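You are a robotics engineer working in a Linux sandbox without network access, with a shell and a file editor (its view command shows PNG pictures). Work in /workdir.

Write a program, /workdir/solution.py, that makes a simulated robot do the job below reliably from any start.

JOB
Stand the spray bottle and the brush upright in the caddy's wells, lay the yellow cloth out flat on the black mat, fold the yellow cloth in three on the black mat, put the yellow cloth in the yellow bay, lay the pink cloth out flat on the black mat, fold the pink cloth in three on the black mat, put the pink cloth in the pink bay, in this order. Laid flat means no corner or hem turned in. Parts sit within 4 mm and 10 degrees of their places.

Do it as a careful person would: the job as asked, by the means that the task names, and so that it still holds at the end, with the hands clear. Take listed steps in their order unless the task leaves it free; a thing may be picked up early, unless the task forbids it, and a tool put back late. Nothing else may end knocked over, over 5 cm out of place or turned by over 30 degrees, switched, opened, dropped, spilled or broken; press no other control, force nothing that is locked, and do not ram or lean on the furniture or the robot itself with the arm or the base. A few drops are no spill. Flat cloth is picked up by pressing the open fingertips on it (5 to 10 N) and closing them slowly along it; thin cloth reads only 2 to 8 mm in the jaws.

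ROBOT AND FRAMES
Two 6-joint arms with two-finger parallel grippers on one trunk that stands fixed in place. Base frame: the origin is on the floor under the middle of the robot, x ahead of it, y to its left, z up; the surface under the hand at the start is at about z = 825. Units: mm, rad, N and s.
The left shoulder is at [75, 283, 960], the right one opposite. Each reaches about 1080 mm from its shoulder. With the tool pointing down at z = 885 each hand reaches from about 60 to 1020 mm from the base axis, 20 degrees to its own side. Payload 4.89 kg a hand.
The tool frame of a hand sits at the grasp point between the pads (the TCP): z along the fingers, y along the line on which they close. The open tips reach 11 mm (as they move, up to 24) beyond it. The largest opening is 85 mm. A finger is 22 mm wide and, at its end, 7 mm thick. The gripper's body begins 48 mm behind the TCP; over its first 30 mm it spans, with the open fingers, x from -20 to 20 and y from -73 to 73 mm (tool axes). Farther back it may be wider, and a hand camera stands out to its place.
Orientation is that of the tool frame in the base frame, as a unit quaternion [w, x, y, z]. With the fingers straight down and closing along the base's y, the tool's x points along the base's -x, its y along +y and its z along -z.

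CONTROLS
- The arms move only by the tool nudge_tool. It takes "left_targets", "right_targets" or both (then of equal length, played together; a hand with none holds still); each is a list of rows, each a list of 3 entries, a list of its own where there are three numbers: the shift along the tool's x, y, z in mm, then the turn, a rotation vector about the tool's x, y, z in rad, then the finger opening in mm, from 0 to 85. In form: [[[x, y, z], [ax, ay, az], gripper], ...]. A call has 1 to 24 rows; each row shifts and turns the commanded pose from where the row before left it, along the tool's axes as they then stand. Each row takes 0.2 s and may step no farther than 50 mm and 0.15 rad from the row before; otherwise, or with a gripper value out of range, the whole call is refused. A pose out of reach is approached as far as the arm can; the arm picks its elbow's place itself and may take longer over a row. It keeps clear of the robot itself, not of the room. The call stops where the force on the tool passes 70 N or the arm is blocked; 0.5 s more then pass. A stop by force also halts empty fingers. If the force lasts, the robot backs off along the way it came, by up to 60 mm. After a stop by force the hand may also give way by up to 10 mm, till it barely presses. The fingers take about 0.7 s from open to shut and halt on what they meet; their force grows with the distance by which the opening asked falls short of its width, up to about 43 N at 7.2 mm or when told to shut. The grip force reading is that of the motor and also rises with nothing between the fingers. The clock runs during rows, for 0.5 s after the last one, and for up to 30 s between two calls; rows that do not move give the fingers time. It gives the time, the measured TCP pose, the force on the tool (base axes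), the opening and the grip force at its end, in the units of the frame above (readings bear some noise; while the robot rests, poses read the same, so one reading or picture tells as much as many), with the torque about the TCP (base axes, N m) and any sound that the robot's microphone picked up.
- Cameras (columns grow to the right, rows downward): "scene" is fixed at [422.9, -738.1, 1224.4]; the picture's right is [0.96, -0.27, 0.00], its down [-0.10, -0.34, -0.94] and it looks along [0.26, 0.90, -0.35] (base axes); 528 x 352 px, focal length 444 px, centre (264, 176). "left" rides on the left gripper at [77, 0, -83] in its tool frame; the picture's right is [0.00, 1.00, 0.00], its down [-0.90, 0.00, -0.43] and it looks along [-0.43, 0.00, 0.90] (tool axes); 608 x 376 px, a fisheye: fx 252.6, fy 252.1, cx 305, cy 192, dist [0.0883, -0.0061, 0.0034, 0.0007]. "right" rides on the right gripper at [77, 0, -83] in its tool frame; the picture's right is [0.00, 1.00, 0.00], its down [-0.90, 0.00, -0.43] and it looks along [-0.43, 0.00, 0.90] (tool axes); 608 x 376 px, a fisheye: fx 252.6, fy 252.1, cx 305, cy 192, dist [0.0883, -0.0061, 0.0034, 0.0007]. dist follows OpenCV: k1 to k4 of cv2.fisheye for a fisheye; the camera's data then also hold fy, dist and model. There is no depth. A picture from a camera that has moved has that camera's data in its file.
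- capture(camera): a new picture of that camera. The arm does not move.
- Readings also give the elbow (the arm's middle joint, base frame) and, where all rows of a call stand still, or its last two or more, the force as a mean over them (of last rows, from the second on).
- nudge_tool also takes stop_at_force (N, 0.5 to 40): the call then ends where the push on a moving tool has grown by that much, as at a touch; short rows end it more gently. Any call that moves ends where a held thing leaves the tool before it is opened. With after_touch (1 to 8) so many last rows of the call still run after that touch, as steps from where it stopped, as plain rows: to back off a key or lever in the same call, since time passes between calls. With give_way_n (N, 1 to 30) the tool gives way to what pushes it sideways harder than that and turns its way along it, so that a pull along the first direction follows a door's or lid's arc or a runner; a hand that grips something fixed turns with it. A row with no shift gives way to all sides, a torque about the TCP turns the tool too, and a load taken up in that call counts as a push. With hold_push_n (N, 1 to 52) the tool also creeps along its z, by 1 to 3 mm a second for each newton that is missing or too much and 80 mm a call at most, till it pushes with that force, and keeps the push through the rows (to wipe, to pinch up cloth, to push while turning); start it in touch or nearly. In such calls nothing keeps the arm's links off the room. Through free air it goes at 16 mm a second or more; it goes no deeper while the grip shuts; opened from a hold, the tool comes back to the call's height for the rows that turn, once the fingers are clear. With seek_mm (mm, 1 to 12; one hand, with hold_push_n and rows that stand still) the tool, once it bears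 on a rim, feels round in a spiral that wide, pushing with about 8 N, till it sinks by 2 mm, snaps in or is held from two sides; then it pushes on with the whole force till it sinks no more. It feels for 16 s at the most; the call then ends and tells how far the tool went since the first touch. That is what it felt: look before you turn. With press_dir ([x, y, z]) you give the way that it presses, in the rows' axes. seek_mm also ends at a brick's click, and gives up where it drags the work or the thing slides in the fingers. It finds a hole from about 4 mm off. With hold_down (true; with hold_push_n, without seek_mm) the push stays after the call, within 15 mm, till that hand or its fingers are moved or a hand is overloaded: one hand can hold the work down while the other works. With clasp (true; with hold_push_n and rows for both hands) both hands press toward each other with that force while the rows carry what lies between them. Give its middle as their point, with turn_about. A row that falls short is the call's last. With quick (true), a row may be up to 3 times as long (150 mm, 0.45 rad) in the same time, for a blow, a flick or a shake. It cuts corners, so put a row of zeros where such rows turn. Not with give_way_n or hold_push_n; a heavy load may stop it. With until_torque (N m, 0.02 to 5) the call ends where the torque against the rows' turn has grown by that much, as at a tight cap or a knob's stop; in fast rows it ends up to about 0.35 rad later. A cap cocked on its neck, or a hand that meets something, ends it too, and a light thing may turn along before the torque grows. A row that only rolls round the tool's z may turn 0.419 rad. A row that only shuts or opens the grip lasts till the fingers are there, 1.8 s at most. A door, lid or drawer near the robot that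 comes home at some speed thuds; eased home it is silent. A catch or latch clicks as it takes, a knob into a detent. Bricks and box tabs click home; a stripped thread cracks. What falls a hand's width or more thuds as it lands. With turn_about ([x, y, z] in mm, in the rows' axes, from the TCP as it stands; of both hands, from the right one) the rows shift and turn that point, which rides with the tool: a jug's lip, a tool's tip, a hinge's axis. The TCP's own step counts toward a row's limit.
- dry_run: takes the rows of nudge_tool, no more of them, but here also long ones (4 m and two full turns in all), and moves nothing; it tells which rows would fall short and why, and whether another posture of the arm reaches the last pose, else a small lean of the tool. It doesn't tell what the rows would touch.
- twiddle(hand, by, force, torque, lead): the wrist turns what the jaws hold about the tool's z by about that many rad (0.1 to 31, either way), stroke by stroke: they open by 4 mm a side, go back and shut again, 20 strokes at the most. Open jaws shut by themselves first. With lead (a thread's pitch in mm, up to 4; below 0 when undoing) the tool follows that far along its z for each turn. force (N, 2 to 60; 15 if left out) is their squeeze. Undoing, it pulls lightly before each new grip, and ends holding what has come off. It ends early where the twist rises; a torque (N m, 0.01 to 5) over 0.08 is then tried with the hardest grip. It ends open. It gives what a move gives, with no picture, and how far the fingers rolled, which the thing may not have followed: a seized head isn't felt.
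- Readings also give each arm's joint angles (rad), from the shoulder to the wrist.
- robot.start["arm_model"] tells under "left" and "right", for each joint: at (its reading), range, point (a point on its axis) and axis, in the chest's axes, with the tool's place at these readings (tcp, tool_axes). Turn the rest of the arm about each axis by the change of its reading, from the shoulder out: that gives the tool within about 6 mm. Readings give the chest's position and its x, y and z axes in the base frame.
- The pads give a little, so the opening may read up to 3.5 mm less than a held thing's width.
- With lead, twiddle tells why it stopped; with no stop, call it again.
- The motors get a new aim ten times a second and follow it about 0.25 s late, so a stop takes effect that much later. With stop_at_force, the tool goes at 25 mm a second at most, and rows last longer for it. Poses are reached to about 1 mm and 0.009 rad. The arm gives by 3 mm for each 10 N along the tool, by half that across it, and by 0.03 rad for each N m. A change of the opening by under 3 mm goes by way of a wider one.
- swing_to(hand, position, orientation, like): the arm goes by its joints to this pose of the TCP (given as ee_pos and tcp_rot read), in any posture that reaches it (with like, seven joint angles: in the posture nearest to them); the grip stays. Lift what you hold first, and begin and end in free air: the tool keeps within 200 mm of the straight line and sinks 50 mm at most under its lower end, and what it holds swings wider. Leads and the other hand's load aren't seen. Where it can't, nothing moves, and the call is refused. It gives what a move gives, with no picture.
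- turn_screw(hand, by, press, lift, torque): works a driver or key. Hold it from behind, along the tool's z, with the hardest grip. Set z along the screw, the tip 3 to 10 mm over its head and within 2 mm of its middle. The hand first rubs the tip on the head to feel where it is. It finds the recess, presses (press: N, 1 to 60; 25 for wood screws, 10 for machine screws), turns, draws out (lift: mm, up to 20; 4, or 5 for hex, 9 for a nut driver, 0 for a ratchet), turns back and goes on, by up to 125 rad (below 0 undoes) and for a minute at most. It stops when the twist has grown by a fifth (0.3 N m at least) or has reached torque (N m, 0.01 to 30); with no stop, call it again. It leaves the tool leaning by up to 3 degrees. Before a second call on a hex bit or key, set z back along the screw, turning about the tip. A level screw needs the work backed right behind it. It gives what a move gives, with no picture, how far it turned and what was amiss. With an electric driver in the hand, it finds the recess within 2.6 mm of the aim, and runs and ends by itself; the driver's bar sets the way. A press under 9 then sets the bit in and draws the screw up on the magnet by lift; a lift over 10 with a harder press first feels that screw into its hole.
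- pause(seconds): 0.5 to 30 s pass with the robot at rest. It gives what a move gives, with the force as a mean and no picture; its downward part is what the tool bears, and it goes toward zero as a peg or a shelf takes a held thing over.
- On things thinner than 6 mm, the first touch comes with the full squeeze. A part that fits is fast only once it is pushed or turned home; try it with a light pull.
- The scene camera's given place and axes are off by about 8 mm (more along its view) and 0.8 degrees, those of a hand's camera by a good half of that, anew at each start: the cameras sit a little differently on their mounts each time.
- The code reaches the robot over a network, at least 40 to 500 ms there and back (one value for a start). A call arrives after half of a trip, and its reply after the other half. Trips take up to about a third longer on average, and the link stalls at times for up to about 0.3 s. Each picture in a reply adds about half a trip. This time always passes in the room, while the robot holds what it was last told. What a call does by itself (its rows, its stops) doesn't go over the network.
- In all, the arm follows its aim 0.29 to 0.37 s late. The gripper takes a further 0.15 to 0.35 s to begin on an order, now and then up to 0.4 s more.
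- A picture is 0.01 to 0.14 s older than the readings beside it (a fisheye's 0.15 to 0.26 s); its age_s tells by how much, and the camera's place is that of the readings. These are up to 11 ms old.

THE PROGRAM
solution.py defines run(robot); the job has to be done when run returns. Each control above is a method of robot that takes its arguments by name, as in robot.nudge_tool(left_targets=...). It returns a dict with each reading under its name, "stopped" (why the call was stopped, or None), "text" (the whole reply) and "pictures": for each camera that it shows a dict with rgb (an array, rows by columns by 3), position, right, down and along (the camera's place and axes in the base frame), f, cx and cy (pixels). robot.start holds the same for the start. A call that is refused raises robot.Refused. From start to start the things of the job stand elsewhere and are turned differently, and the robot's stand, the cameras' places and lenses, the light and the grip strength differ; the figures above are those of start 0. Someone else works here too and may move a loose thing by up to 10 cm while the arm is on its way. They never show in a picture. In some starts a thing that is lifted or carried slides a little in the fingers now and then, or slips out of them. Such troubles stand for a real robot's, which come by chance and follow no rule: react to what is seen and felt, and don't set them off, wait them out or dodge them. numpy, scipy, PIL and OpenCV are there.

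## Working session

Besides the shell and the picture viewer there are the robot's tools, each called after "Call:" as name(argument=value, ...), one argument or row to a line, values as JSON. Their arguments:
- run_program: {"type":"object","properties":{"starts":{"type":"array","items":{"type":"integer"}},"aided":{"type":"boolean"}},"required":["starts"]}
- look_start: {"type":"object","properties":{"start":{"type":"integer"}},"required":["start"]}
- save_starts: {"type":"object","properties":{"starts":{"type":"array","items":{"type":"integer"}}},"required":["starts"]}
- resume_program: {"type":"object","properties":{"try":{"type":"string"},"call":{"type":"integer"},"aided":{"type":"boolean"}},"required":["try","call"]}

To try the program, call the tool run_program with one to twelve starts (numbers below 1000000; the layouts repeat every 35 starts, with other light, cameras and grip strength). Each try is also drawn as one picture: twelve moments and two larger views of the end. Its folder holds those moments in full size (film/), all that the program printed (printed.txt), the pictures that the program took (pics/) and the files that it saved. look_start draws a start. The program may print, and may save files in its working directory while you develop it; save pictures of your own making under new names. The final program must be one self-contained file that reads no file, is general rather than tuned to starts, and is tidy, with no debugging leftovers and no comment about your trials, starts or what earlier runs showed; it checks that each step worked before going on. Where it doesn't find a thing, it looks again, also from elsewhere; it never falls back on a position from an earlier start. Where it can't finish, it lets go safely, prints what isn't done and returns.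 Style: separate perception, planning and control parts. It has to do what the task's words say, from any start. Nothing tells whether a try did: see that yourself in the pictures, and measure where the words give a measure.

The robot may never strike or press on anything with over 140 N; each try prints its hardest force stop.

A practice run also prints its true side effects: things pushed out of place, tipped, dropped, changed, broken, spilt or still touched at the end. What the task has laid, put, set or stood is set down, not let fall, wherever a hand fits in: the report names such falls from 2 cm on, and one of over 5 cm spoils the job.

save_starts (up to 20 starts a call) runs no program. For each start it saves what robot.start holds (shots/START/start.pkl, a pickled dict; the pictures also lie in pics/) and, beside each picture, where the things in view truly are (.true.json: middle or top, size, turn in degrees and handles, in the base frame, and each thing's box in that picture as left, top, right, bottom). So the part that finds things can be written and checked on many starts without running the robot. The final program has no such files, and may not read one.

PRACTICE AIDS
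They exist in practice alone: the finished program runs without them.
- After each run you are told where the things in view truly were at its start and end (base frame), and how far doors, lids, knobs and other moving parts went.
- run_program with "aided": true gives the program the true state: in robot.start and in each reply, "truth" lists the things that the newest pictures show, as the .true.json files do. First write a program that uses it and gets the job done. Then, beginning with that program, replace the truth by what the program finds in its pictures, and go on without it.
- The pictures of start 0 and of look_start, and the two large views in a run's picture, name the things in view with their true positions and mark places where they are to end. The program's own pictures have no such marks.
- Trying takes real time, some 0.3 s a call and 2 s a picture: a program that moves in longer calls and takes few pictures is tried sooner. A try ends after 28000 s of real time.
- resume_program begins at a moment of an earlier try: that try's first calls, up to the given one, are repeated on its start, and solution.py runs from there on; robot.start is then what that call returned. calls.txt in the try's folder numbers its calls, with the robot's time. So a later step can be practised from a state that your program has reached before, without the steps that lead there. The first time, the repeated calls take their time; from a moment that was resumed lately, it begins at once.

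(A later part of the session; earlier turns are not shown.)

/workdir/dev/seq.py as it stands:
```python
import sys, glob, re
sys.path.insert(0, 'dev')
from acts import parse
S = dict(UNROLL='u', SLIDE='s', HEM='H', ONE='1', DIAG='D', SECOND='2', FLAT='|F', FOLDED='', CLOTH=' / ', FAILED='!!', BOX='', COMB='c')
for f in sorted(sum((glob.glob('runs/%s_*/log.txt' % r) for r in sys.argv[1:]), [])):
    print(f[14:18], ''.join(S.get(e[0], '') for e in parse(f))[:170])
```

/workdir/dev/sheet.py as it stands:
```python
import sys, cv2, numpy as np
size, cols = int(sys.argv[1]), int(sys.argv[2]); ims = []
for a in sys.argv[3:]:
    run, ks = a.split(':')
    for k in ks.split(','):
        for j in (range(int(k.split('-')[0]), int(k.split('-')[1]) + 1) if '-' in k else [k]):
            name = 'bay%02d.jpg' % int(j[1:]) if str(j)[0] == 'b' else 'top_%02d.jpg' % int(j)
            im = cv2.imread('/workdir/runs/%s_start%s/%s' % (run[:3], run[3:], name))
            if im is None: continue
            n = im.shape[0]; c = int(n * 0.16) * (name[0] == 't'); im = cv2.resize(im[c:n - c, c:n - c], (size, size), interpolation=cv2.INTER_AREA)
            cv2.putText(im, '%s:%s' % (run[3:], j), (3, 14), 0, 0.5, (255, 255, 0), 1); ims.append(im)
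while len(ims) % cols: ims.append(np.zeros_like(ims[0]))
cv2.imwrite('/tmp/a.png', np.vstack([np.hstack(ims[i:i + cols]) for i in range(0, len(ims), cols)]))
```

Call:
run_program(
  starts=[1179,1180,1181,1182,1183,1184,1185,1186,1187,1188,1189,1190],
  aided=true,
)

```text
start 1179: the program ran to its end; ended at 763 s after 370 calls; force stops 0; side effects: none; picture: runs/022_start1179/film.png
truly, at the start (base frame, mm): screen spray bottle middle [868.0, 408.0, 882.0], turned 179.0 degrees; dusting brush middle [669.0, 341.0, 867.0], turned -82.0 degrees; yellow cloth middle [784.0, 286.0, 841.0]; black mat top [576.0, 77.0, 827.0], turned -135.0 degrees; yellow bay top [784.0, -57.0, 829.0], turned -45.0 degrees; pink cloth middle [952.0, 160.0, 844.0]; pink bay top [869.0, -142.0, 829.0], turned -45.0 degrees; cleaning caddy middle [810.0, -117.0, 841.0], turned -45.0 degrees; folded blue t-shirt middle [607.0, 563.0, 771.0], turned -44.0 degrees; folded blue t-shirt middle [602.0, 564.0, 750.0], turned -46.0 degrees
truly, at the end (base frame, mm): screen spray bottle middle [665.0, -178.0, 886.0], turned 179.0 degrees; dusting brush middle [749.0, -262.0, 871.0], turned -132.0 degrees; yellow cloth middle [784.0, -55.0, 836.0]; black mat top [576.0, 77.0, 827.0], turned -135.0 degrees; yellow bay top [784.0, -57.0, 829.0], turned -45.0 degrees; pink cloth middle [868.0, -142.0, 836.0]; pink bay top [869.0, -142.0, 829.0], turned -45.0 degrees; folded blue t-shirt middle [607.0, 563.0, 771.0], turned -44.0 degrees; folded blue t-shirt middle [602.0, 564.0, 750.0], turned -46.0 degrees
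truly, parts that move: screw box lid turns from 0 (shut) to 185 (open) degrees: 125.6 at the start, 125.6 to 125.6 on the way, 125.6 at the end
Both things stand in their wells and both cloths lie folded in their bays.

start 1180: the program ran to its end; ended at 1255 s after 531 calls; force stops 0; side effects: none; picture: runs/022_start1180/film.png
truly, at the start (base frame, mm): screen spray bottle middle [623.0, 241.0, 882.0], turned -90.0 degrees; dusting brush middle [682.0, 365.0, 867.0], turned -42.0 degrees; yellow cloth middle [748.0, 250.0, 841.0]; black mat top [541.0, 42.0, 827.0], turned -135.0 degrees; yellow bay top [749.0, -93.0, 829.0], turned -45.0 degrees; pink cloth middle [973.0, 127.0, 844.0]; pink bay top [834.0, -177.0, 829.0], turned -45.0 degrees; cleaning caddy middle [774.0, -152.0, 841.0], turned -45.0 degrees; folded blue t-shirt middle [572.0, 528.0, 771.0], turned -44.0 degrees; folded blue t-shirt middle [567.0, 528.0, 750.0], turned -46.0 degrees
truly, at the end (base frame, mm): screen spray bottle middle [630.0, -213.0, 886.0], turned -100.0 degrees; dusting brush middle [714.0, -298.0, 871.0], turned -42.0 degrees; yellow cloth middle [748.0, -92.0, 835.0]; black mat top [541.0, 42.0, 827.0], turned -135.0 degrees; yellow bay top [749.0, -93.0, 829.0], turned -45.0 degrees; pink cloth middle [836.0, -180.0, 834.0]; pink bay top [834.0, -178.0, 829.0], turned -45.0 degrees; folded blue t-shirt middle [572.0, 528.0, 771.0], turned -44.0 degrees; folded blue t-shirt middle [567.0, 528.0, 750.0], turned -46.0 degrees
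truly, parts that move: screw box lid turns from 0 (shut) to 185 (open) degrees: 125.6 at the start, 125.6 to 125.6 on the way, 125.6 at the end
Both things stand in their wells and both cloths lie folded in their bays.

start 1181: the program ran to its end; ended at 764 s after 356 calls; force stops 0; side effects: none; picture: runs/022_start1181/film.png
truly, at the start (base frame, mm): screen spray bottle middle [642.0, 231.0, 882.0], turned -64.0 degrees; dusting brush middle [828.0, 308.0, 867.0], turned -65.0 degrees; yellow cloth middle [748.0, 250.0, 841.0]; black mat top [541.0, 42.0, 827.0], turned -135.0 degrees; yellow bay top [749.0, -92.0, 829.0], turned -45.0 degrees; pink cloth middle [914.0, 124.0, 846.0]; pink bay top [834.0, -177.0, 829.0], turned -45.0 degrees; cleaning caddy middle [774.0, -152.0, 841.0], turned -45.0 degrees; folded blue t-shirt middle [572.0, 528.0, 771.0], turned -44.0 degrees; folded blue t-shirt middle [567.0, 528.0, 750.0], turned -46.0 degrees
truly, at the end (base frame, mm): screen spray bottle middle [629.0, -212.0, 886.0], turned -104.0 degrees; dusting brush middle [713.0, -296.0, 871.0], turned -106.0 degrees; yellow cloth middle [750.0, -94.0, 835.0]; black mat top [541.0, 42.0, 827.0], turned -135.0 degrees; yellow bay top [749.0, -92.0, 829.0], turned -45.0 degrees; pink cloth middle [830.0, -172.0, 833.0]; pink bay top [833.0, -177.0, 829.0], turned -45.0 degrees; folded blue t-shirt middle [572.0, 528.0, 771.0], turned -44.0 degrees; folded blue t-shirt middle [567.0, 528.0, 750.0], turned -46.0 degrees
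truly, parts that move: screw box lid turns from 0 (shut) to 185 (open) degrees: 125.6 at the start, 125.6 to 125.6 on the way, 125.6 at the end
Both things stand in their wells and both cloths lie folded in their bays.

start 1182: the program ran to its end; ended at 715 s after 354 calls; force stops 0; side effects: none; picture: runs/022_start1182/film.png
truly, at the start (base frame, mm): screen spray bottle middle [612.0, 277.0, 882.0], turned -56.0 degrees; dusting brush middle [645.0, 217.0, 867.0], turned -78.0 degrees; yellow cloth middle [748.0, 250.0, 841.0]; black mat top [541.0, 42.0, 827.0], turned -135.0 degrees; yellow bay top [749.0, -92.0, 829.0], turned -45.0 degrees; pink cloth middle [940.0, 119.0, 841.0]; pink bay top [834.0, -177.0, 829.0], turned -45.0 degrees; cleaning caddy middle [774.0, -152.0, 841.0], turned -45.0 degrees; folded blue t-shirt middle [572.0, 528.0, 771.0], turned -44.0 degrees; folded blue t-shirt middle [567.0, 528.0, 750.0], turned -46.0 degrees
truly, at the end (base frame, mm): screen spray bottle middle [631.0, -212.0, 886.0], turned -56.0 degrees; dusting brush middle [715.0, -298.0, 871.0], turned 62.0 degrees; yellow cloth middle [749.0, -92.0, 836.0]; black mat top [541.0, 42.0, 827.0], turned -135.0 degrees; yellow bay top [749.0, -93.0, 829.0], turned -45.0 degrees; pink cloth middle [834.0, -177.0, 836.0]; pink bay top [834.0, -177.0, 829.0], turned -45.0 degrees; folded blue t-shirt middle [572.0, 528.0, 771.0], turned -44.0 degrees; folded blue t-shirt middle [567.0, 528.0, 750.0], turned -46.0 degrees
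truly, parts that move: screw box lid turns from 0 (shut) to 185 (open) degrees: 125.6 at the start, 125.6 to 125.6 on the way, 125.6 at the end
Both things stand in their wells and both cloths lie folded in their bays.

start 1183: the program ran to its end; ended at 1364 s after 634 calls; force stops 0; side effects: none; picture: runs/022_start1183/film.png
truly, at the start (base frame, mm): screen spray bottle middle [709.0, 247.0, 882.0], turned -106.0 degrees; dusting brush middle [694.0, 308.0, 867.0], turned -52.0 degrees; yellow cloth middle [819.0, 250.0, 841.0]; black mat top [612.0, 42.0, 827.0], turned -135.0 degrees; yellow bay top [820.0, -92.0, 829.0], turned -45.0 degrees; pink cloth middle [979.0, 136.0, 841.0]; pink bay top [904.0, -177.0, 829.0], turned -45.0 degrees; cleaning caddy middle [845.0, -152.0, 841.0], turned -45.0 degrees
truly, at the end (base frame, mm): screen spray bottle middle [701.0, -212.0, 886.0], turned -106.0 degrees; dusting brush middle [785.0, -297.0, 871.0], turned -77.0 degrees; yellow cloth middle [818.0, -93.0, 835.0]; black mat top [612.0, 42.0, 827.0], turned -135.0 degrees; yellow bay top [820.0, -93.0, 829.0], turned -45.0 degrees; pink cloth middle [635.0, 30.0, 831.0]; pink bay top [904.0, -177.0, 829.0], turned -45.0 degrees; folded blue t-shirt middle [642.0, 528.0, 771.0], turned -44.0 degrees; folded blue t-shirt middle [638.0, 528.0, 750.0], turned -46.0 degrees
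truly, parts that move: screw box lid turns from 0 (shut) to 185 (open) degrees: 125.6 at the start, 125.6 to 125.6 on the way, 125.6 at the end
Not done: lay out, fold and put away the pink cloth; it has taken too long.

start 1184: the program ran to its end; ended at 642 s after 319 calls; force stops 0; side effects: none; picture: runs/022_start1184/film.png
truly, at the start (base frame, mm): screen spray bottle middle [650.0, 239.0, 882.0], turned 77.0 degrees; dusting brush middle [660.0, 323.0, 867.0], turned -70.0 degrees; yellow cloth middle [748.0, 250.0, 841.0]; black mat top [541.0, 42.0, 827.0], turned -135.0 degrees; yellow bay top [749.0, -93.0, 829.0], turned -45.0 degrees; pink cloth middle [897.0, 114.0, 844.0]; pink bay top [834.0, -177.0, 829.0], turned -45.0 degrees; folded blue t-shirt middle [572.0, 528.0, 771.0], turned -44.0 degrees; folded blue t-shirt middle [567.0, 528.0, 750.0], turned -46.0 degrees
truly, at the end (base frame, mm): screen spray bottle middle [629.0, -213.0, 886.0], turned 27.0 degrees; dusting brush middle [714.0, -296.0, 871.0], turned -93.0 degrees; yellow cloth middle [746.0, -91.0, 836.0]; black mat top [541.0, 42.0, 827.0], turned -135.0 degrees; yellow bay top [749.0, -93.0, 829.0], turned -45.0 degrees; pink cloth middle [834.0, -179.0, 835.0]; pink bay top [834.0, -177.0, 829.0], turned -45.0 degrees; folded blue t-shirt middle [572.0, 528.0, 771.0], turned -44.0 degrees; folded blue t-shirt middle [567.0, 528.0, 750.0], turned -46.0 degrees
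truly, parts that move: screw box lid turns from 0 (shut) to 185 (open) degrees: 125.6 at the start, 125.6 to 125.6 on the way, 125.6 at the end
Both things stand in their wells and both cloths lie folded in their bays.

start 1185: the program ran to its end; ended at 812 s after 417 calls; force stops 0; side effects: none; picture: runs/022_start1185/film.png
truly, at the start (base frame, mm): screen spray bottle middle [623.0, 248.0, 882.0], turned 114.0 degrees; dusting brush middle [667.0, 217.0, 867.0], turned -81.0 degrees; yellow cloth middle [748.0, 250.0, 841.0]; black mat top [541.0, 42.0, 827.0], turned -135.0 degrees; yellow bay top [749.0, -93.0, 829.0], turned -45.0 degrees; pink cloth middle [883.0, 75.0, 845.0]; pink bay top [834.0, -177.0, 829.0], turned -45.0 degrees; folded blue t-shirt middle [572.0, 528.0, 771.0], turned -44.0 degrees; folded blue t-shirt middle [567.0, 528.0, 750.0], turned -46.0 degrees; cleaning caddy middle [774.0, -152.0, 841.0], turned -45.0 degrees
truly, at the end (base frame, mm): screen spray bottle middle [618.0, -221.0, 886.0], turned 110.0 degrees; dusting brush middle [710.0, -299.0, 871.0], turned -6.0 degrees; yellow cloth middle [725.0, -92.0, 835.0]; black mat top [541.0, 42.0, 827.0], turned -135.0 degrees; yellow bay top [728.0, -92.0, 829.0], turned -40.0 degrees; pink cloth middle [817.0, -167.0, 834.0]; pink bay top [819.0, -170.0, 829.0], turned -40.0 degrees; folded blue t-shirt middle [572.0, 528.0, 771.0], turned -44.0 degrees; folded blue t-shirt middle [567.0, 528.0, 750.0], turned -46.0 degrees
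truly, parts that move: screw box lid turns from 0 (shut) to 185 (open) degrees: 125.6 at the start, 125.6 to 125.6 on the way, 125.6 at the end
Both things stand in their wells and both cloths lie folded in their bays.

start 1186: the program ran to its end; ended at 507 s after 254 calls; force stops 1, the hardest at 70 N; side effects: yellow cloth is still touched; picture: runs/022_start1186/film.png
truly, at the start (base frame, mm): screen spray bottle middle [668.0, 295.0, 882.0], turned 128.0 degrees; dusting brush middle [812.0, 370.0, 867.0], turned -38.0 degrees; yellow cloth middle [784.0, 285.0, 841.0]; black mat top [576.0, 77.0, 827.0], turned -135.0 degrees; yellow bay top [784.0, -57.0, 829.0], turned -45.0 degrees; pink cloth middle [970.0, 181.0, 842.0]; pink bay top [869.0, -142.0, 829.0], turned -45.0 degrees; folded blue t-shirt middle [607.0, 563.0, 771.0], turned -44.0 degrees; cleaning caddy middle [810.0, -117.0, 841.0], turned -45.0 degrees
truly, at the end (base frame, mm): screen spray bottle middle [666.0, -177.0, 886.0], turned 99.0 degrees; dusting brush middle [751.0, -261.0, 871.0], turned -27.0 degrees; yellow cloth middle [378.0, -205.0, 921.0]; black mat top [576.0, 77.0, 827.0], turned -135.0 degrees; yellow bay top [785.0, -57.0, 829.0], turned -45.0 degrees; pink cloth middle [970.0, 181.0, 842.0]; pink bay top [870.0, -142.0, 829.0], turned -45.0 degrees
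truly, parts that move: screw box lid turns from 0 (shut) to 185 (open) degrees: 125.6 at the start, 125.6 to 125.6 on the way, 125.6 at the end
Not done: lay out, fold and put away the yellow cloth; the hands are in each other's way.
Not done: lay out, fold and put away the pink cloth; an earlier step failed.

start 1187: the program ran to its end; ended at 1107 s after 498 calls; force stops 0; side effects: none; picture: runs/022_start1187/film.png
truly, at the start (base frame, mm): screen spray bottle middle [648.0, 244.0, 882.0], turned -32.0 degrees; dusting brush middle [669.0, 198.0, 867.0], turned -30.0 degrees; yellow cloth middle [748.0, 250.0, 841.0]; black mat top [541.0, 42.0, 827.0], turned -135.0 degrees; yellow bay top [749.0, -92.0, 829.0], turned -45.0 degrees; pink cloth middle [931.0, 115.0, 842.0]; pink bay top [834.0, -177.0, 829.0], turned -45.0 degrees; cleaning caddy middle [774.0, -152.0, 841.0], turned -45.0 degrees; folded blue t-shirt middle [572.0, 528.0, 771.0], turned -44.0 degrees
truly, at the end (base frame, mm): screen spray bottle middle [630.0, -214.0, 886.0], turned -21.0 degrees; dusting brush middle [716.0, -297.0, 871.0], turned 21.0 degrees; yellow cloth middle [749.0, -92.0, 836.0]; black mat top [541.0, 42.0, 827.0], turned -135.0 degrees; yellow bay top [749.0, -93.0, 829.0], turned -45.0 degrees; pink cloth middle [836.0, -177.0, 837.0]; pink bay top [834.0, -178.0, 829.0], turned -45.0 degrees; folded blue t-shirt middle [572.0, 528.0, 771.0], turned -44.0 degrees; folded blue t-shirt middle [567.0, 528.0, 750.0], turned -46.0 degrees
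truly, parts that move: screw box lid turns from 0 (shut) to 185 (open) degrees: 125.6 at the start, 125.6 to 125.6 on the way, 125.6 at the end
Both things stand in their wells and both cloths lie folded in their bays.

start 1188: the program ran to its end; ended at 530 s after 226 calls; force stops 1, the hardest at 70 N; side effects: yellow cloth is still touched; picture: runs/022_start1188/film.png
truly, at the start (base frame, mm): screen spray bottle middle [630.0, 239.0, 882.0], turned -24.0 degrees; dusting brush middle [671.0, 336.0, 867.0], turned -14.0 degrees; yellow cloth middle [748.0, 250.0, 841.0]; black mat top [541.0, 42.0, 827.0], turned -135.0 degrees; yellow bay top [749.0, -93.0, 829.0], turned -45.0 degrees; pink cloth middle [943.0, 122.0, 844.0]; pink bay top [834.0, -177.0, 829.0], turned -45.0 degrees; folded blue t-shirt middle [572.0, 528.0, 771.0], turned -44.0 degrees; folded blue t-shirt middle [567.0, 528.0, 750.0], turned -46.0 degrees; cleaning caddy middle [774.0, -152.0, 841.0], turned -45.0 degrees
truly, at the end (base frame, mm): screen spray bottle middle [607.0, 4.0, 889.0], turned -147.0 degrees; dusting brush middle [514.0, -73.0, 874.0], turned -137.0 degrees; yellow cloth middle [367.0, -223.0, 962.0]; black mat top [541.0, 42.0, 827.0], turned -135.0 degrees; yellow bay top [714.0, -127.0, 830.0], turned -141.0 degrees; pink cloth middle [943.0, 122.0, 844.0]; pink bay top [621.0, -203.0, 830.0], turned -141.0 degrees; folded blue t-shirt middle [572.0, 528.0, 771.0], turned -44.0 degrees; folded blue t-shirt middle [567.0, 528.0, 750.0], turned -46.0 degrees; cleaning caddy middle [652.0, -147.0, 842.0], turned -141.0 degrees
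truly, parts that move: screw box lid turns from 0 (shut) to 185 (open) degrees: 125.6 at the start, 125.6 to 125.6 on the way, 125.6 at the end; top tower drawer slides from 0 (shut) to 105 (open) mm: 0 at the start, 0 to 0 on the way, 0 at the end; middle tower drawer slides from 0 (shut) to 105 (open) mm: 0 at the start, 0 to 0 on the way, 0 at the end
Not done: lay out, fold and put away the yellow cloth; the yellow cloth lies out of reach.
Not done: lay out, fold and put away the pink cloth; an earlier step failed.

start 1189: the program ran to its end; ended at 1315 s after 595 calls; force stops 0; side effects: none; picture: runs/022_start1189/film.png
truly, at the start (base frame, mm): screen spray bottle middle [631.0, 252.0, 882.0], turned 114.0 degrees; dusting brush middle [720.0, 351.0, 867.0], turned -41.0 degrees; yellow cloth middle [748.0, 250.0, 841.0]; black mat top [541.0, 42.0, 827.0], turned -135.0 degrees; yellow bay top [749.0, -93.0, 829.0], turned -45.0 degrees; pink cloth middle [894.0, 80.0, 844.0]; pink bay top [834.0, -177.0, 829.0], turned -45.0 degrees; folded blue t-shirt middle [572.0, 528.0, 771.0], turned -44.0 degrees; folded blue t-shirt middle [567.0, 528.0, 750.0], turned -46.0 degrees; cleaning caddy middle [774.0, -152.0, 841.0], turned -45.0 degrees
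truly, at the end (base frame, mm): screen spray bottle middle [623.0, -207.0, 886.0], turned 82.0 degrees; dusting brush middle [707.0, -292.0, 871.0], turned 143.0 degrees; yellow cloth middle [532.0, -25.0, 833.0]; black mat top [541.0, 42.0, 827.0], turned -135.0 degrees; yellow bay top [743.0, -88.0, 829.0], turned -45.0 degrees; pink cloth middle [894.0, 80.0, 844.0]; pink bay top [827.0, -173.0, 829.0], turned -45.0 degrees; folded blue t-shirt middle [572.0, 528.0, 771.0], turned -44.0 degrees; folded blue t-shirt middle [567.0, 528.0, 750.0], turned -46.0 degrees
truly, parts that move: screw box lid turns from 0 (shut) to 185 (open) degrees: 125.6 at the start, 125.6 to 125.6 on the way, 125.6 at the end
Not done: lay out, fold and put away the yellow cloth; it has taken too long.
Not done: lay out, fold and put away the pink cloth; an earlier step failed.

start 1190: the program ran to its end; ended at 1170 s after 561 calls; force stops 0; side effects: none; picture: runs/022_start1190/film.png
truly, at the start (base frame, mm): screen spray bottle middle [613.0, 279.0, 882.0], turned 19.0 degrees; dusting brush middle [748.0, 352.0, 867.0], turned -40.0 degrees; yellow cloth middle [748.0, 250.0, 841.0]; black mat top [541.0, 42.0, 827.0], turned -135.0 degrees; yellow bay top [749.0, -92.0, 829.0], turned -45.0 degrees; pink cloth middle [945.0, 143.0, 843.0]; pink bay top [834.0, -177.0, 829.0], turned -45.0 degrees; cleaning caddy middle [774.0, -152.0, 841.0], turned -45.0 degrees; folded blue t-shirt middle [572.0, 528.0, 771.0], turned -44.0 degrees; orange t-shirt middle [342.0, 894.0, 742.0]; folded blue t-shirt middle [567.0, 528.0, 750.0], turned -46.0 degrees
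truly, at the end (base frame, mm): screen spray bottle middle [631.0, -213.0, 886.0], turned 21.0 degrees; dusting brush middle [715.0, -298.0, 871.0], turned -40.0 degrees; yellow cloth middle [750.0, -92.0, 833.0]; black mat top [541.0, 42.0, 827.0], turned -135.0 degrees; yellow bay top [749.0, -93.0, 829.0], turned -45.0 degrees; pink cloth middle [830.0, -177.0, 837.0]; pink bay top [834.0, -177.0, 829.0], turned -45.0 degrees; folded blue t-shirt middle [572.0, 528.0, 771.0], turned -44.0 degrees; folded blue t-shirt middle [567.0, 528.0, 750.0], turned -46.0 degrees
truly, parts that move: screw box lid turns from 0 (shut) to 185 (open) degrees: 125.6 at the start, 125.6 to 125.6 on the way, 125.6 at the end
Both things stand in their wells and both cloths lie folded in their bays.
```

```bash
cd /workdir; python3 dev/seq.py 022; grep -h PLAN runs/022_*/log.txt | tr '\n' ' '; echo; for s in 1186 1188; do sed -n '/CLOTH/,$p' runs/022_start$s/log.txt | grep -v 'caddyfit' | sed 's/np.float64//g; s/array//g' | cut -c1-210 | tail -42; echo; done
```

```text
1179  / 1D2Hs|F / 1D2Hs|Fs|FHs|F
1180  / 1D21D21D21D2s|F / 1D2ssssssHsssss|Fuss|F
1181  / 1D2sus|FHsssuHs|F / 1D2s|F
1182  / 1D2s|F / 1D2sss|F
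1183  / 1D2ss|F / 1D2ssssssHsussssHuuHs|F1DD21D211D2ususss1DD2!! / !!
1184  / 1D2H|F / 1D2s|F|F
1185  / 1D2s|F / 1D2Hss|FH121D2ss|F
1186  / 1D2ssssssHs|F11!! / 1!!
1187  / 12H!! / 1211D2uss|F / 1D2Hss|Fusssss|F
1188  / 1D2uss|F11!! / !!
1189  / 1D2H111D21DD2Hs|FH1D211!! / !!
1190  / 1D2ss|F / 1D2su11D21D21211111D2sus|Fss|F
PLAN [('pink', 'fold1')] PLAN [('pink', 'fold1')] PLAN [] PLAN [] PLAN [] PLAN [('pink', 'fold1')] PLAN [] PLAN [] PLAN [('pink', 'fold1')] PLAN [('pink', 'fold1')] PLAN [('pink', 'fold1')] PLAN [('pink', 'fold1')] 
 bedded t 407.5 l w3.3 r w3.2 wall 1245
CADDY [ 809.5 -116.8  829. ] -44.84
   strip Strip(centre=([-3.5, -6. ]), angle=(0.0)) [30. 40. 75. 59.]
INBAY (([-3.5, -6. ]), (0.0)) True TRUE [-6.6 -4.1  7. ] top 21 -50,-119,17 23,-129,10 35,118,15 -40,117,14
NUDGE
CADDY [ 809.5 -116.8  829. ] -44.85
   strip Strip(centre=([-6.62, -1.54]), angle=(-0.06981317007977318)) [21. 37. 27. 48.]
INBAY (([-6.6, -1.5]), (-4.0)) True TRUE [-5.2 -1.3  5. ] top 23 -47,-125,1 26,-122,15 45,119,1 -42,117,12
NUDGE
CADDY [ 809.4 -116.9  829. ] -44.83
   strip Strip(centre=([-6.12, -1.58]), angle=(-0.06981317007977318)) [30. 31. 27. 49.]
INBAY (([-6.1, -1.6]), (-4.0)) True TRUE [-3.7 -1.1  5. ] top 32 -47,-125,1 31,-122,8 45,119,1 -42,118,13
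NUDGE
  !! SHORT stopped in row 6 (right hand): the force on the tool passed its limit at 70 N (the readings are from after the stop); the commanded pose is now the measured one ('right', ([787., -59., 827.]), -45, (
stops so far: 1, the hardest at 70 N
stopped in row 6 (right hand): the force on the tool passed its limit at 70 N (the readings are from after the stop); the commanded pose is now the measured one
CADDY [ 809.9 -117.1  829. ] -44.85
   strip Strip(centre=([-15.94,  -8.63]), angle=(0.06981317007977318)) [11. -0.  4.  1.]
INBAY None False TRUE [ 52.2 -39.6 134. ] top 248 -29,-47,122 102,-108,108 95,-8,79 18,21,83
CADDY [ 809.5 -116.5  829. ] -44.88
FETCH [281.   2.]
 shut t 453.2 r w9.0 wall 1466
 pinched t 454.3 r w6.9 wall 1479
view 19 area 32271 hid 132 [(2, 43, 47), (-32, -125, 31), (-41, -143, 34), (37, -194, 52)]
view 20 area 32388 hid 246 [(93, -37, 52), (42, -210, 36), (34, -227, 20), (116, -279, 62)]
ONE [ 95. -67.] 0.49 0.0
 shut t 483.6 l w0.2 wall 1649
 pinched t 484.8 l w0.2 wall 1652
RETRY left None 0
view 21 area 33742 hid 135 [(194, -156, 32), (103, -302, 42), (202, -377, 60)]
view 22 area 31528 hid 124 [(41, -325, 56), (282, -323, 53), (174, -209, 42)]
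ONE [  48. -354.] 0.53 0.0
  !! GAP -51 t 496.1
FAILED the hands are in each other's way
CLOTH yellow
view 23 area 31792 hid 122 [(-60, -402, 65), (66, -275, 48)]
view 24 area 32270 hid 134 [(-21, -515, 45)]
ONE [   7. -520.] 0.44 0.0
  !! GAP -34 t 505.2
FAILED the hands are in each other's way
PASS t 506.3 wall 1765
END t 507.3 wall 1768

INBAY (([-8. , -0.6]), (1.0)) True TRUE [-4.5 -3.8  4. ] top 22 -34,-126,13 38,-125,7 32,121,3 -57,113,8
NUDGE
  !! SHORT stopped in row 7 (right hand): the force on the tool passed its limit at 70 N (the readings are from after the stop); the commanded pose is now the measured one ('right', ([753., -94., 827.]), -45, (
stops so far: 1, the hardest at 70 N
stopped in row 7 (right hand): the force on the tool passed its limit at 70 N (the readings are from after the stop); the commanded pose is now the measured one
CADDY [ 774.5 -151.2  829. ] -44.94
   strip Strip(centre=([ 10. , -10.5]), angle=(0.0)) [1. 9. 4. 0.]
INBAY None False TRUE [ 63.   -0.5 175. ] top 258 29,-51,224 105,-71,173 96,86,144 37,82,85
CADDY [ 774.5 -151.3  829. ] -44.94
FETCH [280. 134.]
 shut t 427.0 r w10.3 wall 1263
 pinched t 428.4 r w8.9 wall 1278
view 14 area 38220 hid 378 [(116, 183, 53), (7, 15, 11)]
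view 15 area 2913 hid 156 []
ONE [185.  44.] 0.0 0.0
 shut t 463.8 l w9.6 wall 1447
 pinched t 465.3 l w6.8 wall 1455
  !! SHORT stopped in row 13 (left hand): the held thing left the tool; the commanded pose is now the measured one ('left', ([ 506.,   -7., 1187.]), -45, ([ 503.41,   -8.28, 1189.5 ]), -45) 001, 1.0]]
heard: thud, thud
stops so far: 1, the hardest at 70 N
stopped in row 13 (left hand): the held thing left the tool; the commanded pose is now the measured one
 trailed t 470.7 l w0.0 wall 1479
view 16 area 46894 hid 582 [(82, 297, 33), (17, 52, 44), (89, 21, 15), (110, -39, 11)]
view 17 area 23661 hid 684 [(199, 285, 44), (112, 68, 98), (102, -41, 81)]
ONE [127.  43.] 0.99 0.0
 shut t 491.3 l w0.0 wall 1579
  !! SHORT stopped in row 2 (left hand): the held thing left the tool; the commanded pose is now the measured one ('left', ([652., -29., 841.]), -50, ([650.63, -29.84, 832.2 ]), -50) 01, 0.0001, 1.0]]
stops so far: 1, the hardest at 70 N
stopped in row 2 (left hand): the held thing left the tool; the commanded pose is now the measured one
 pinched t 492.7 l w0.0 wall 1584
RETRY left 0.45 1
 shut t 503.0 l w0.0 wall 1629
 pinched t 504.4 l w0.0 wall 1637
view 19 area 20429 hid 851 [(275, 254, 47)]
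view 20 area 64877 hid 802 [(448, 209, 39)]
FAILED the yellow cloth lies out of reach
CLOTH yellow
view 21 area 71558 hid 480 [(561, 132, 46), (508, -118, 41)]
view 22 area 70642 hid 484 [(639, 49, 27), (606, -208, 36)]
FAILED the yellow cloth lies out of reach
PASS t 528.2 wall 1765
END t 529.4 wall 1770
```

```bash
cd /workdir; for s in 1186 1188; do grep -n -B4 -A3 "True$" runs/022_start$s/follow.txt | grep -v "stop_at_force" | tail -9 | cut -c1-220; grep -B3 -A3 "force on the tool" runs/022_start$s/calls.txt | cut -c1-400; done; grep -h -A0 "hold_push_n': 3.0, 'press_dir" runs/02[12]_*/follow.txt | grep right | awk '{print $0}' | cut -c1-110 | head -60
```

```text
--
279-435.3 right err [ 3.   1.5 -1.3] askew 0.007 laststep 0 F [ 0.4 -0.4  0.3] {} False
280-435.3 left err [ 0.9  0.1 -0.4] askew 0.002 laststep 0 F [ 1.1 -1.2 -0.6] {} False
281-437.5 right err [-0.5  1.  -0.1] askew 0.003 laststep 44 F [-0.5  0.2 -0.2] {} False
282-438.9 right err [0.4 0.8 0.4] askew 0.003 laststep 17 F [ 0.4  0.2 -0.7] {} False
283:440.6 right err [-7.   5.5 -1.4] askew 0.072 laststep 2 F [0.4 0.6 1.1] {'hold_push_n': 3.0, 'press_dir': [0.0, 0.0, 1.0]} True
284-441.7 right err [-0.6  0.3 -1.1] askew 0.010 laststep 22 F [ 0.3 -0.3 -0.1] {} False
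285-444.0 right err [-0.7 -1.6 -0.1] askew 0.009 laststep 0 F [-0.4 -0.3 -0.2] {} False
286-444.0 left err [ 0.8  0.  -0.4] askew 0.002 laststep 0 F [-0.4 -0.5  0.5] {} False
--
244-482.1 right err [ 2.7 -3.5 -1.6] askew 0.016 laststep 0 F [ 0.6 -0.2 -0.9] {} False
245-486.0 left err [ 1.3 -0.1  0.9] askew 0.010 laststep 34 F [0.2 0.1 1.1] {} False
246-487.4 left err [ 1.9 -1.4 14.4] askew 0.039 laststep 18 F [-7.6  4.7 30.4] {} False
247-491.3 left err [ 2.9 -0.8 -0.2] askew 0.014 laststep 0 F [2.7 3.7 7.9] {'hold_push_n': 8.0, 'press_dir': [0.0, 0.0, 0.9999999999999999]} False
248:492.7 left err [-0.9 -1.2 -8.8] askew 0.013 laststep 6 F [ 0.  -0.4  0.4] {} True
249-494.8 left err [-1.2  0.7  0.9] askew 0.019 laststep 33 F [ 0.1 -0.4  0.5] {} False
250-497.6 left err [ 0.7 -0.1  0.2] askew 0.013 laststep -1 F [-0.4  0.5  0.8] {} False
251-499.1 left err [ 0.8 -0.7  0.9] askew 0.014 laststep 18 F [-1.3 -1.2  0.4] {} False
386.8 right err [ 1.   1.2 -2.9] askew 0.006 laststep 3 F [-0.5  1.1  3.3] {'hold_push_n': 3.0, 'press_dir': [
397.9 right err [ 1.2 -1.2 -3. ] askew 0.008 laststep 2 F [ 1.5 -1.   3.2] {'hold_push_n': 3.0, 'press_dir': [
610.4 right err [-0.8  0.5 -2.8] askew 0.003 laststep 3 F [0.2 1.  2.6] {'hold_push_n': 3.0, 'press_dir': [0.0
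487.1 right err [-0.6 -1.8  0.2] askew 0.003 laststep 4 F [-0.6 -1.5  2.9] {'hold_push_n': 3.0, 'press_dir': [
490.9 right err [ 0.2  0.4 -0.2] askew 0.003 laststep 0 F [-0.1 -0.8  3.8] {'hold_push_n': 3.0, 'press_dir': [
672.8 right err [-0.4  0.3 -1.8] askew 0.002 laststep 0 F [ 0.8 -0.4  3.3] {'hold_push_n': 3.0, 'press_dir': [
687.4 right err [-0.4 -1.1 -1.6] askew 0.006 laststep 0 F [ 0.9 -0.2  2.5] {'hold_push_n': 3.0, 'press_dir': [
750.4 right err [-0.1 -0.  -1.7] askew 0.005 laststep 0 F [0.8 0.9 2.9] {'hold_push_n': 3.0, 'press_dir': [-8.
934.4 right err [ 1.2  0.2 -2.7] askew 0.009 laststep 2 F [ 0.5 -0.7  2.2] {'hold_push_n': 3.0, 'press_dir': [
720.2 right err [-1.1 -0.  -0.6] askew 0.009 laststep 2 F [-0.1 -0.4  1.3] {'hold_push_n': 3.0, 'press_dir': [
396.9 right err [ 0.6 -0.6 -3.1] askew 0.003 laststep 3 F [-1.4 -1.8  3.2] {'hold_push_n': 3.0, 'press_dir': [
1339.7 right err [ 1.  -0.9  2.4] askew 0.033 laststep 4 F [-2.1  0.3  2.7] {'hold_push_n': 3.0, 'press_dir': 
1343.4 right err [ 0.2 -0.6 -1.1] askew 0.005 laststep 0 F [-0.2  0.5  3.5] {'hold_push_n': 3.0, 'press_dir': 
957.3 right err [-0.1 -0.8 -2.9] askew 0.007 laststep 3 F [ 0.6 -1.   2.6] {'hold_push_n': 3.0, 'press_dir': [
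350.1 right err [ 1.2 -1.6 -2.6] askew 0.003 laststep 2 F [-0.3 -2.4  3.8] {'hold_push_n': 3.0, 'press_dir': [
360.4 right err [-0.7  0.8 -2.6] askew 0.004 laststep 3 F [-1.6  0.7  3.2] {'hold_push_n': 3.0, 'press_dir': [
371.3 right err [-0.6  0.4 -2.9] askew 0.007 laststep 3 F [-1.3  1.5  4.2] {'hold_push_n': 3.0, 'press_dir': [
370.1 right err [ 0.6 -0.7 -2.9] askew 0.005 laststep 2 F [ 0.5 -1.6  2.9] {'hold_push_n': 3.0, 'press_dir': [
588.1 right err [ 0.4  0.6 -3.1] askew 0.004 laststep 3 F [ 0.1 -0.9  3.2] {'hold_push_n': 3.0, 'press_dir': [
1303.4 right err [ 0.1 -0.4 -3.2] askew 0.006 laststep 0 F [-1.4  0.5  3.4] {'hold_push_n': 3.0, 'press_dir': 
1401.1 right err [-0.1 -0.5 -0.6] askew 0.003 laststep 0 F [-0.6 -0.3  4.2] {'hold_push_n': 3.0, 'press_dir': 
343.9 right err [-0.6 -0.3 -2.6] askew 0.003 laststep 3 F [ 0.1 -1.2  1.5] {'hold_push_n': 3.0, 'press_dir': [
541.0 right err [-1.  -0.4 -1.7] askew 0.006 laststep 0 F [0.1 1.2 2.5] {'hold_push_n': 3.0, 'press_dir': [3.2
366.2 right err [-0.3 -0.6 -2.6] askew 0.008 laststep 2 F [-1.1  0.1  2.5] {'hold_push_n': 3.0, 'press_dir': [
376.7 right err [-1.4 -0.5 -2.5] askew 0.007 laststep 3 F [-1.7  0.   4.9] {'hold_push_n': 3.0, 'press_dir': [
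849.5 right err [ 0.6 -0.7 -2.6] askew 0.012 laststep 3 F [ 1.8 -0.4  3.1] {'hold_push_n': 3.0, 'press_dir': [
377.2 right err [-0.9 -0.5 -2.8] askew 0.003 laststep 3 F [-1.6 -0.8  3.6] {'hold_push_n': 3.0, 'press_dir': [
335.3 right err [-0.5 -0.7 -3. ] askew 0.003 laststep 3 F [-1.8 -0.7  4.2] {'hold_push_n': 3.0, 'press_dir': [
578.5 right err [-0.2 -0.4 -2.9] askew 0.009 laststep 3 F [ 0.7 -0.7  2.1] {'hold_push_n': 3.0, 'press_dir': [
439.5 right err [ 1.3 -1.2 -2.8] askew 0.012 laststep 2 F [ 0.1 -2.4  3. ] {'hold_push_n': 3.0, 'press_dir': [
684.0 right err [ 0.7  0.3 -2.8] askew 0.009 laststep 3 F [1.  0.4 3.5] {'hold_push_n': 3.0, 'press_dir': [0.0
694.7 right err [-0.8 -1.5 -2.9] askew 0.008 laststep 2 F [ 0.4 -1.6  3.1] {'hold_push_n': 3.0, 'press_dir': [
744.1 right err [ 2.2 -0.4 -2.5] askew 0.006 laststep 3 F [ 1.5 -1.1  2.4] {'hold_push_n': 3.0, 'press_dir': [
701.7 right err [ 0.2 -0.7 -2.7] askew 0.004 laststep 3 F [-0.4 -2.2  2.6] {'hold_push_n': 3.0, 'press_dir': [
1229.8 right err [-0.2 -1.2 -3.3] askew 0.005 laststep 3 F [-1.1 -1.7  3.2] {'hold_push_n': 3.0, 'press_dir': 
523.2 right err [ 0.4 -0.6 -2.8] askew 0.009 laststep 2 F [ 1.4 -0.1  3.6] {'hold_push_n': 3.0, 'press_dir': [
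533.3 right err [ 1.7 -0.7 -2.9] askew 0.007 laststep 3 F [ 1.4 -0.9  3.1] {'hold_push_n': 3.0, 'press_dir': [
463.4 right err [ 0.8 -0.5 -2.9] askew 0.007 laststep 3 F [ 0.3 -1.4  4.8] {'hold_push_n': 3.0, 'press_dir': [
695.7 right err [ 0.  -1.9 -2.9] askew 0.009 laststep 3 F [-1.1 -3.   3.4] {'hold_push_n': 3.0, 'press_dir': [
1342.8 right err [1.7 0.7 1.8] askew 0.013 laststep 4 F [-0.4 -0.7  2.8] {'hold_push_n': 3.0, 'press_dir': [0.
1346.4 right err [ 0.6  0.7 -2.6] askew 0.012 laststep 0 F [-0.8 -0.6  2.6] {'hold_push_n': 3.0, 'press_dir': 
337.9 right err [ 0.9 -0.   0. ] askew 0.003 laststep 2 F [0.3 0.2 0.6] {'hold_push_n': 3.0, 'press_dir': [0.0
347.5 right err [ 0.8 -1.6 -2.5] askew 0.004 laststep 3 F [-0.3 -0.2  2.9] {'hold_push_n': 3.0, 'press_dir': [
623.3 right err [ 0.5 -1.3 -2.9] askew 0.002 laststep 2 F [-0.9 -1.9  4.5] {'hold_push_n': 3.0, 'press_dir': [
327.7 right err [-0.7  0.5 -3. ] askew 0.009 laststep 3 F [-2.1  0.   4.2] {'hold_push_n': 3.0, 'press_dir': [
336.6 right err [-0.4  0.  -2.9] askew 0.004 laststep 3 F [-2.2 -0.9  3.8] {'hold_push_n': 3.0, 'press_dir': [
413.8 right err [-0.5 -1.2 -0.1] askew 0.009 laststep 4 F [-0.6 -1.3  3.3] {'hold_push_n': 3.0, 'press_dir': [
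417.2 right err [-0.8  0.7  0. ] askew 0.013 laststep 0 F [-0.4 -1.7  3. ] {'hold_push_n': 3.0, 'press_dir': [
791.8 right err [ 0.5 -0.5 -3. ] askew 0.008 laststep 3 F [-1.9  0.4  4.4] {'hold_push_n': 3.0, 'press_dir': [
422.1 right err [-0.3 -0.4 -2.6] askew 0.005 laststep 2 F [-2.  -1.   2.7] {'hold_push_n': 3.0, 'press_dir': [
432.0 right err [-0.8  0.3 -2.7] askew 0.003 laststep 3 F [-2.5  1.3  4.8] {'hold_push_n': 3.0, 'press_dir': [
440.6 right err [-7.   5.5 -1.4] askew 0.072 laststep 2 F [0.4 0.6 1.1] {'hold_push_n': 3.0, 'press_dir': [0.0
226.3 right err [0.8 0.7 2.7] askew 0.009 laststep 4 F [-0.5  1.9  3.2] {'hold_push_n': 3.0, 'press_dir': [0.0
229.9 right err [-0.6 -0.4 -1.4] askew 0.014 laststep 0 F [-1.   0.6  3. ] {'hold_push_n': 3.0, 'press_dir': [
627.3 right err [ 0.  -1.5 -2.9] askew 0.009 laststep 3 F [-0.9 -1.7  3.1] {'hold_push_n': 3.0, 'press_dir': [
731.5 right err [-0.5 -0.3  0.2] askew 0.004 laststep 4 F [-0.7 -1.7  3.8] {'hold_push_n': 3.0, 'press_dir': [
735.2 right err [ 0.5  0.3 -0.1] askew 0.009 laststep 0 F [-1.1 -0.1  3.7] {'hold_push_n': 3.0, 'press_dir': [
1074.1 right err [-0.4 -0.2 -2.4] askew 0.008 laststep 3 F [-0.1 -0.7  1.9] {'hold_push_n': 3.0, 'press_dir': 
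1084.4 right err [-0.3 -0.  -2.4] askew 0.005 laststep 3 F [1.2 0.4 2.4] {'hold_push_n': 3.0, 'press_dir': [0.
400.9 right err [ 0.5 -0.9 -2.6] askew 0.003 laststep 3 F [-1.  -1.4  4.3] {'hold_push_n': 3.0, 'press_dir': [
```

```bash
cd /workdir; python3 dev/sheet.py 300 5 0221186:b3,b4,b5,b6,b7 0221188:b3,b4,b5,b6,b7
```

```text
[ WARN:0@0.047] global loadsave.cpp:275 findDecoder imread_('/workdir/runs/022_start1188/bay07.jpg'): can't open/read file: check file path/integrity
```

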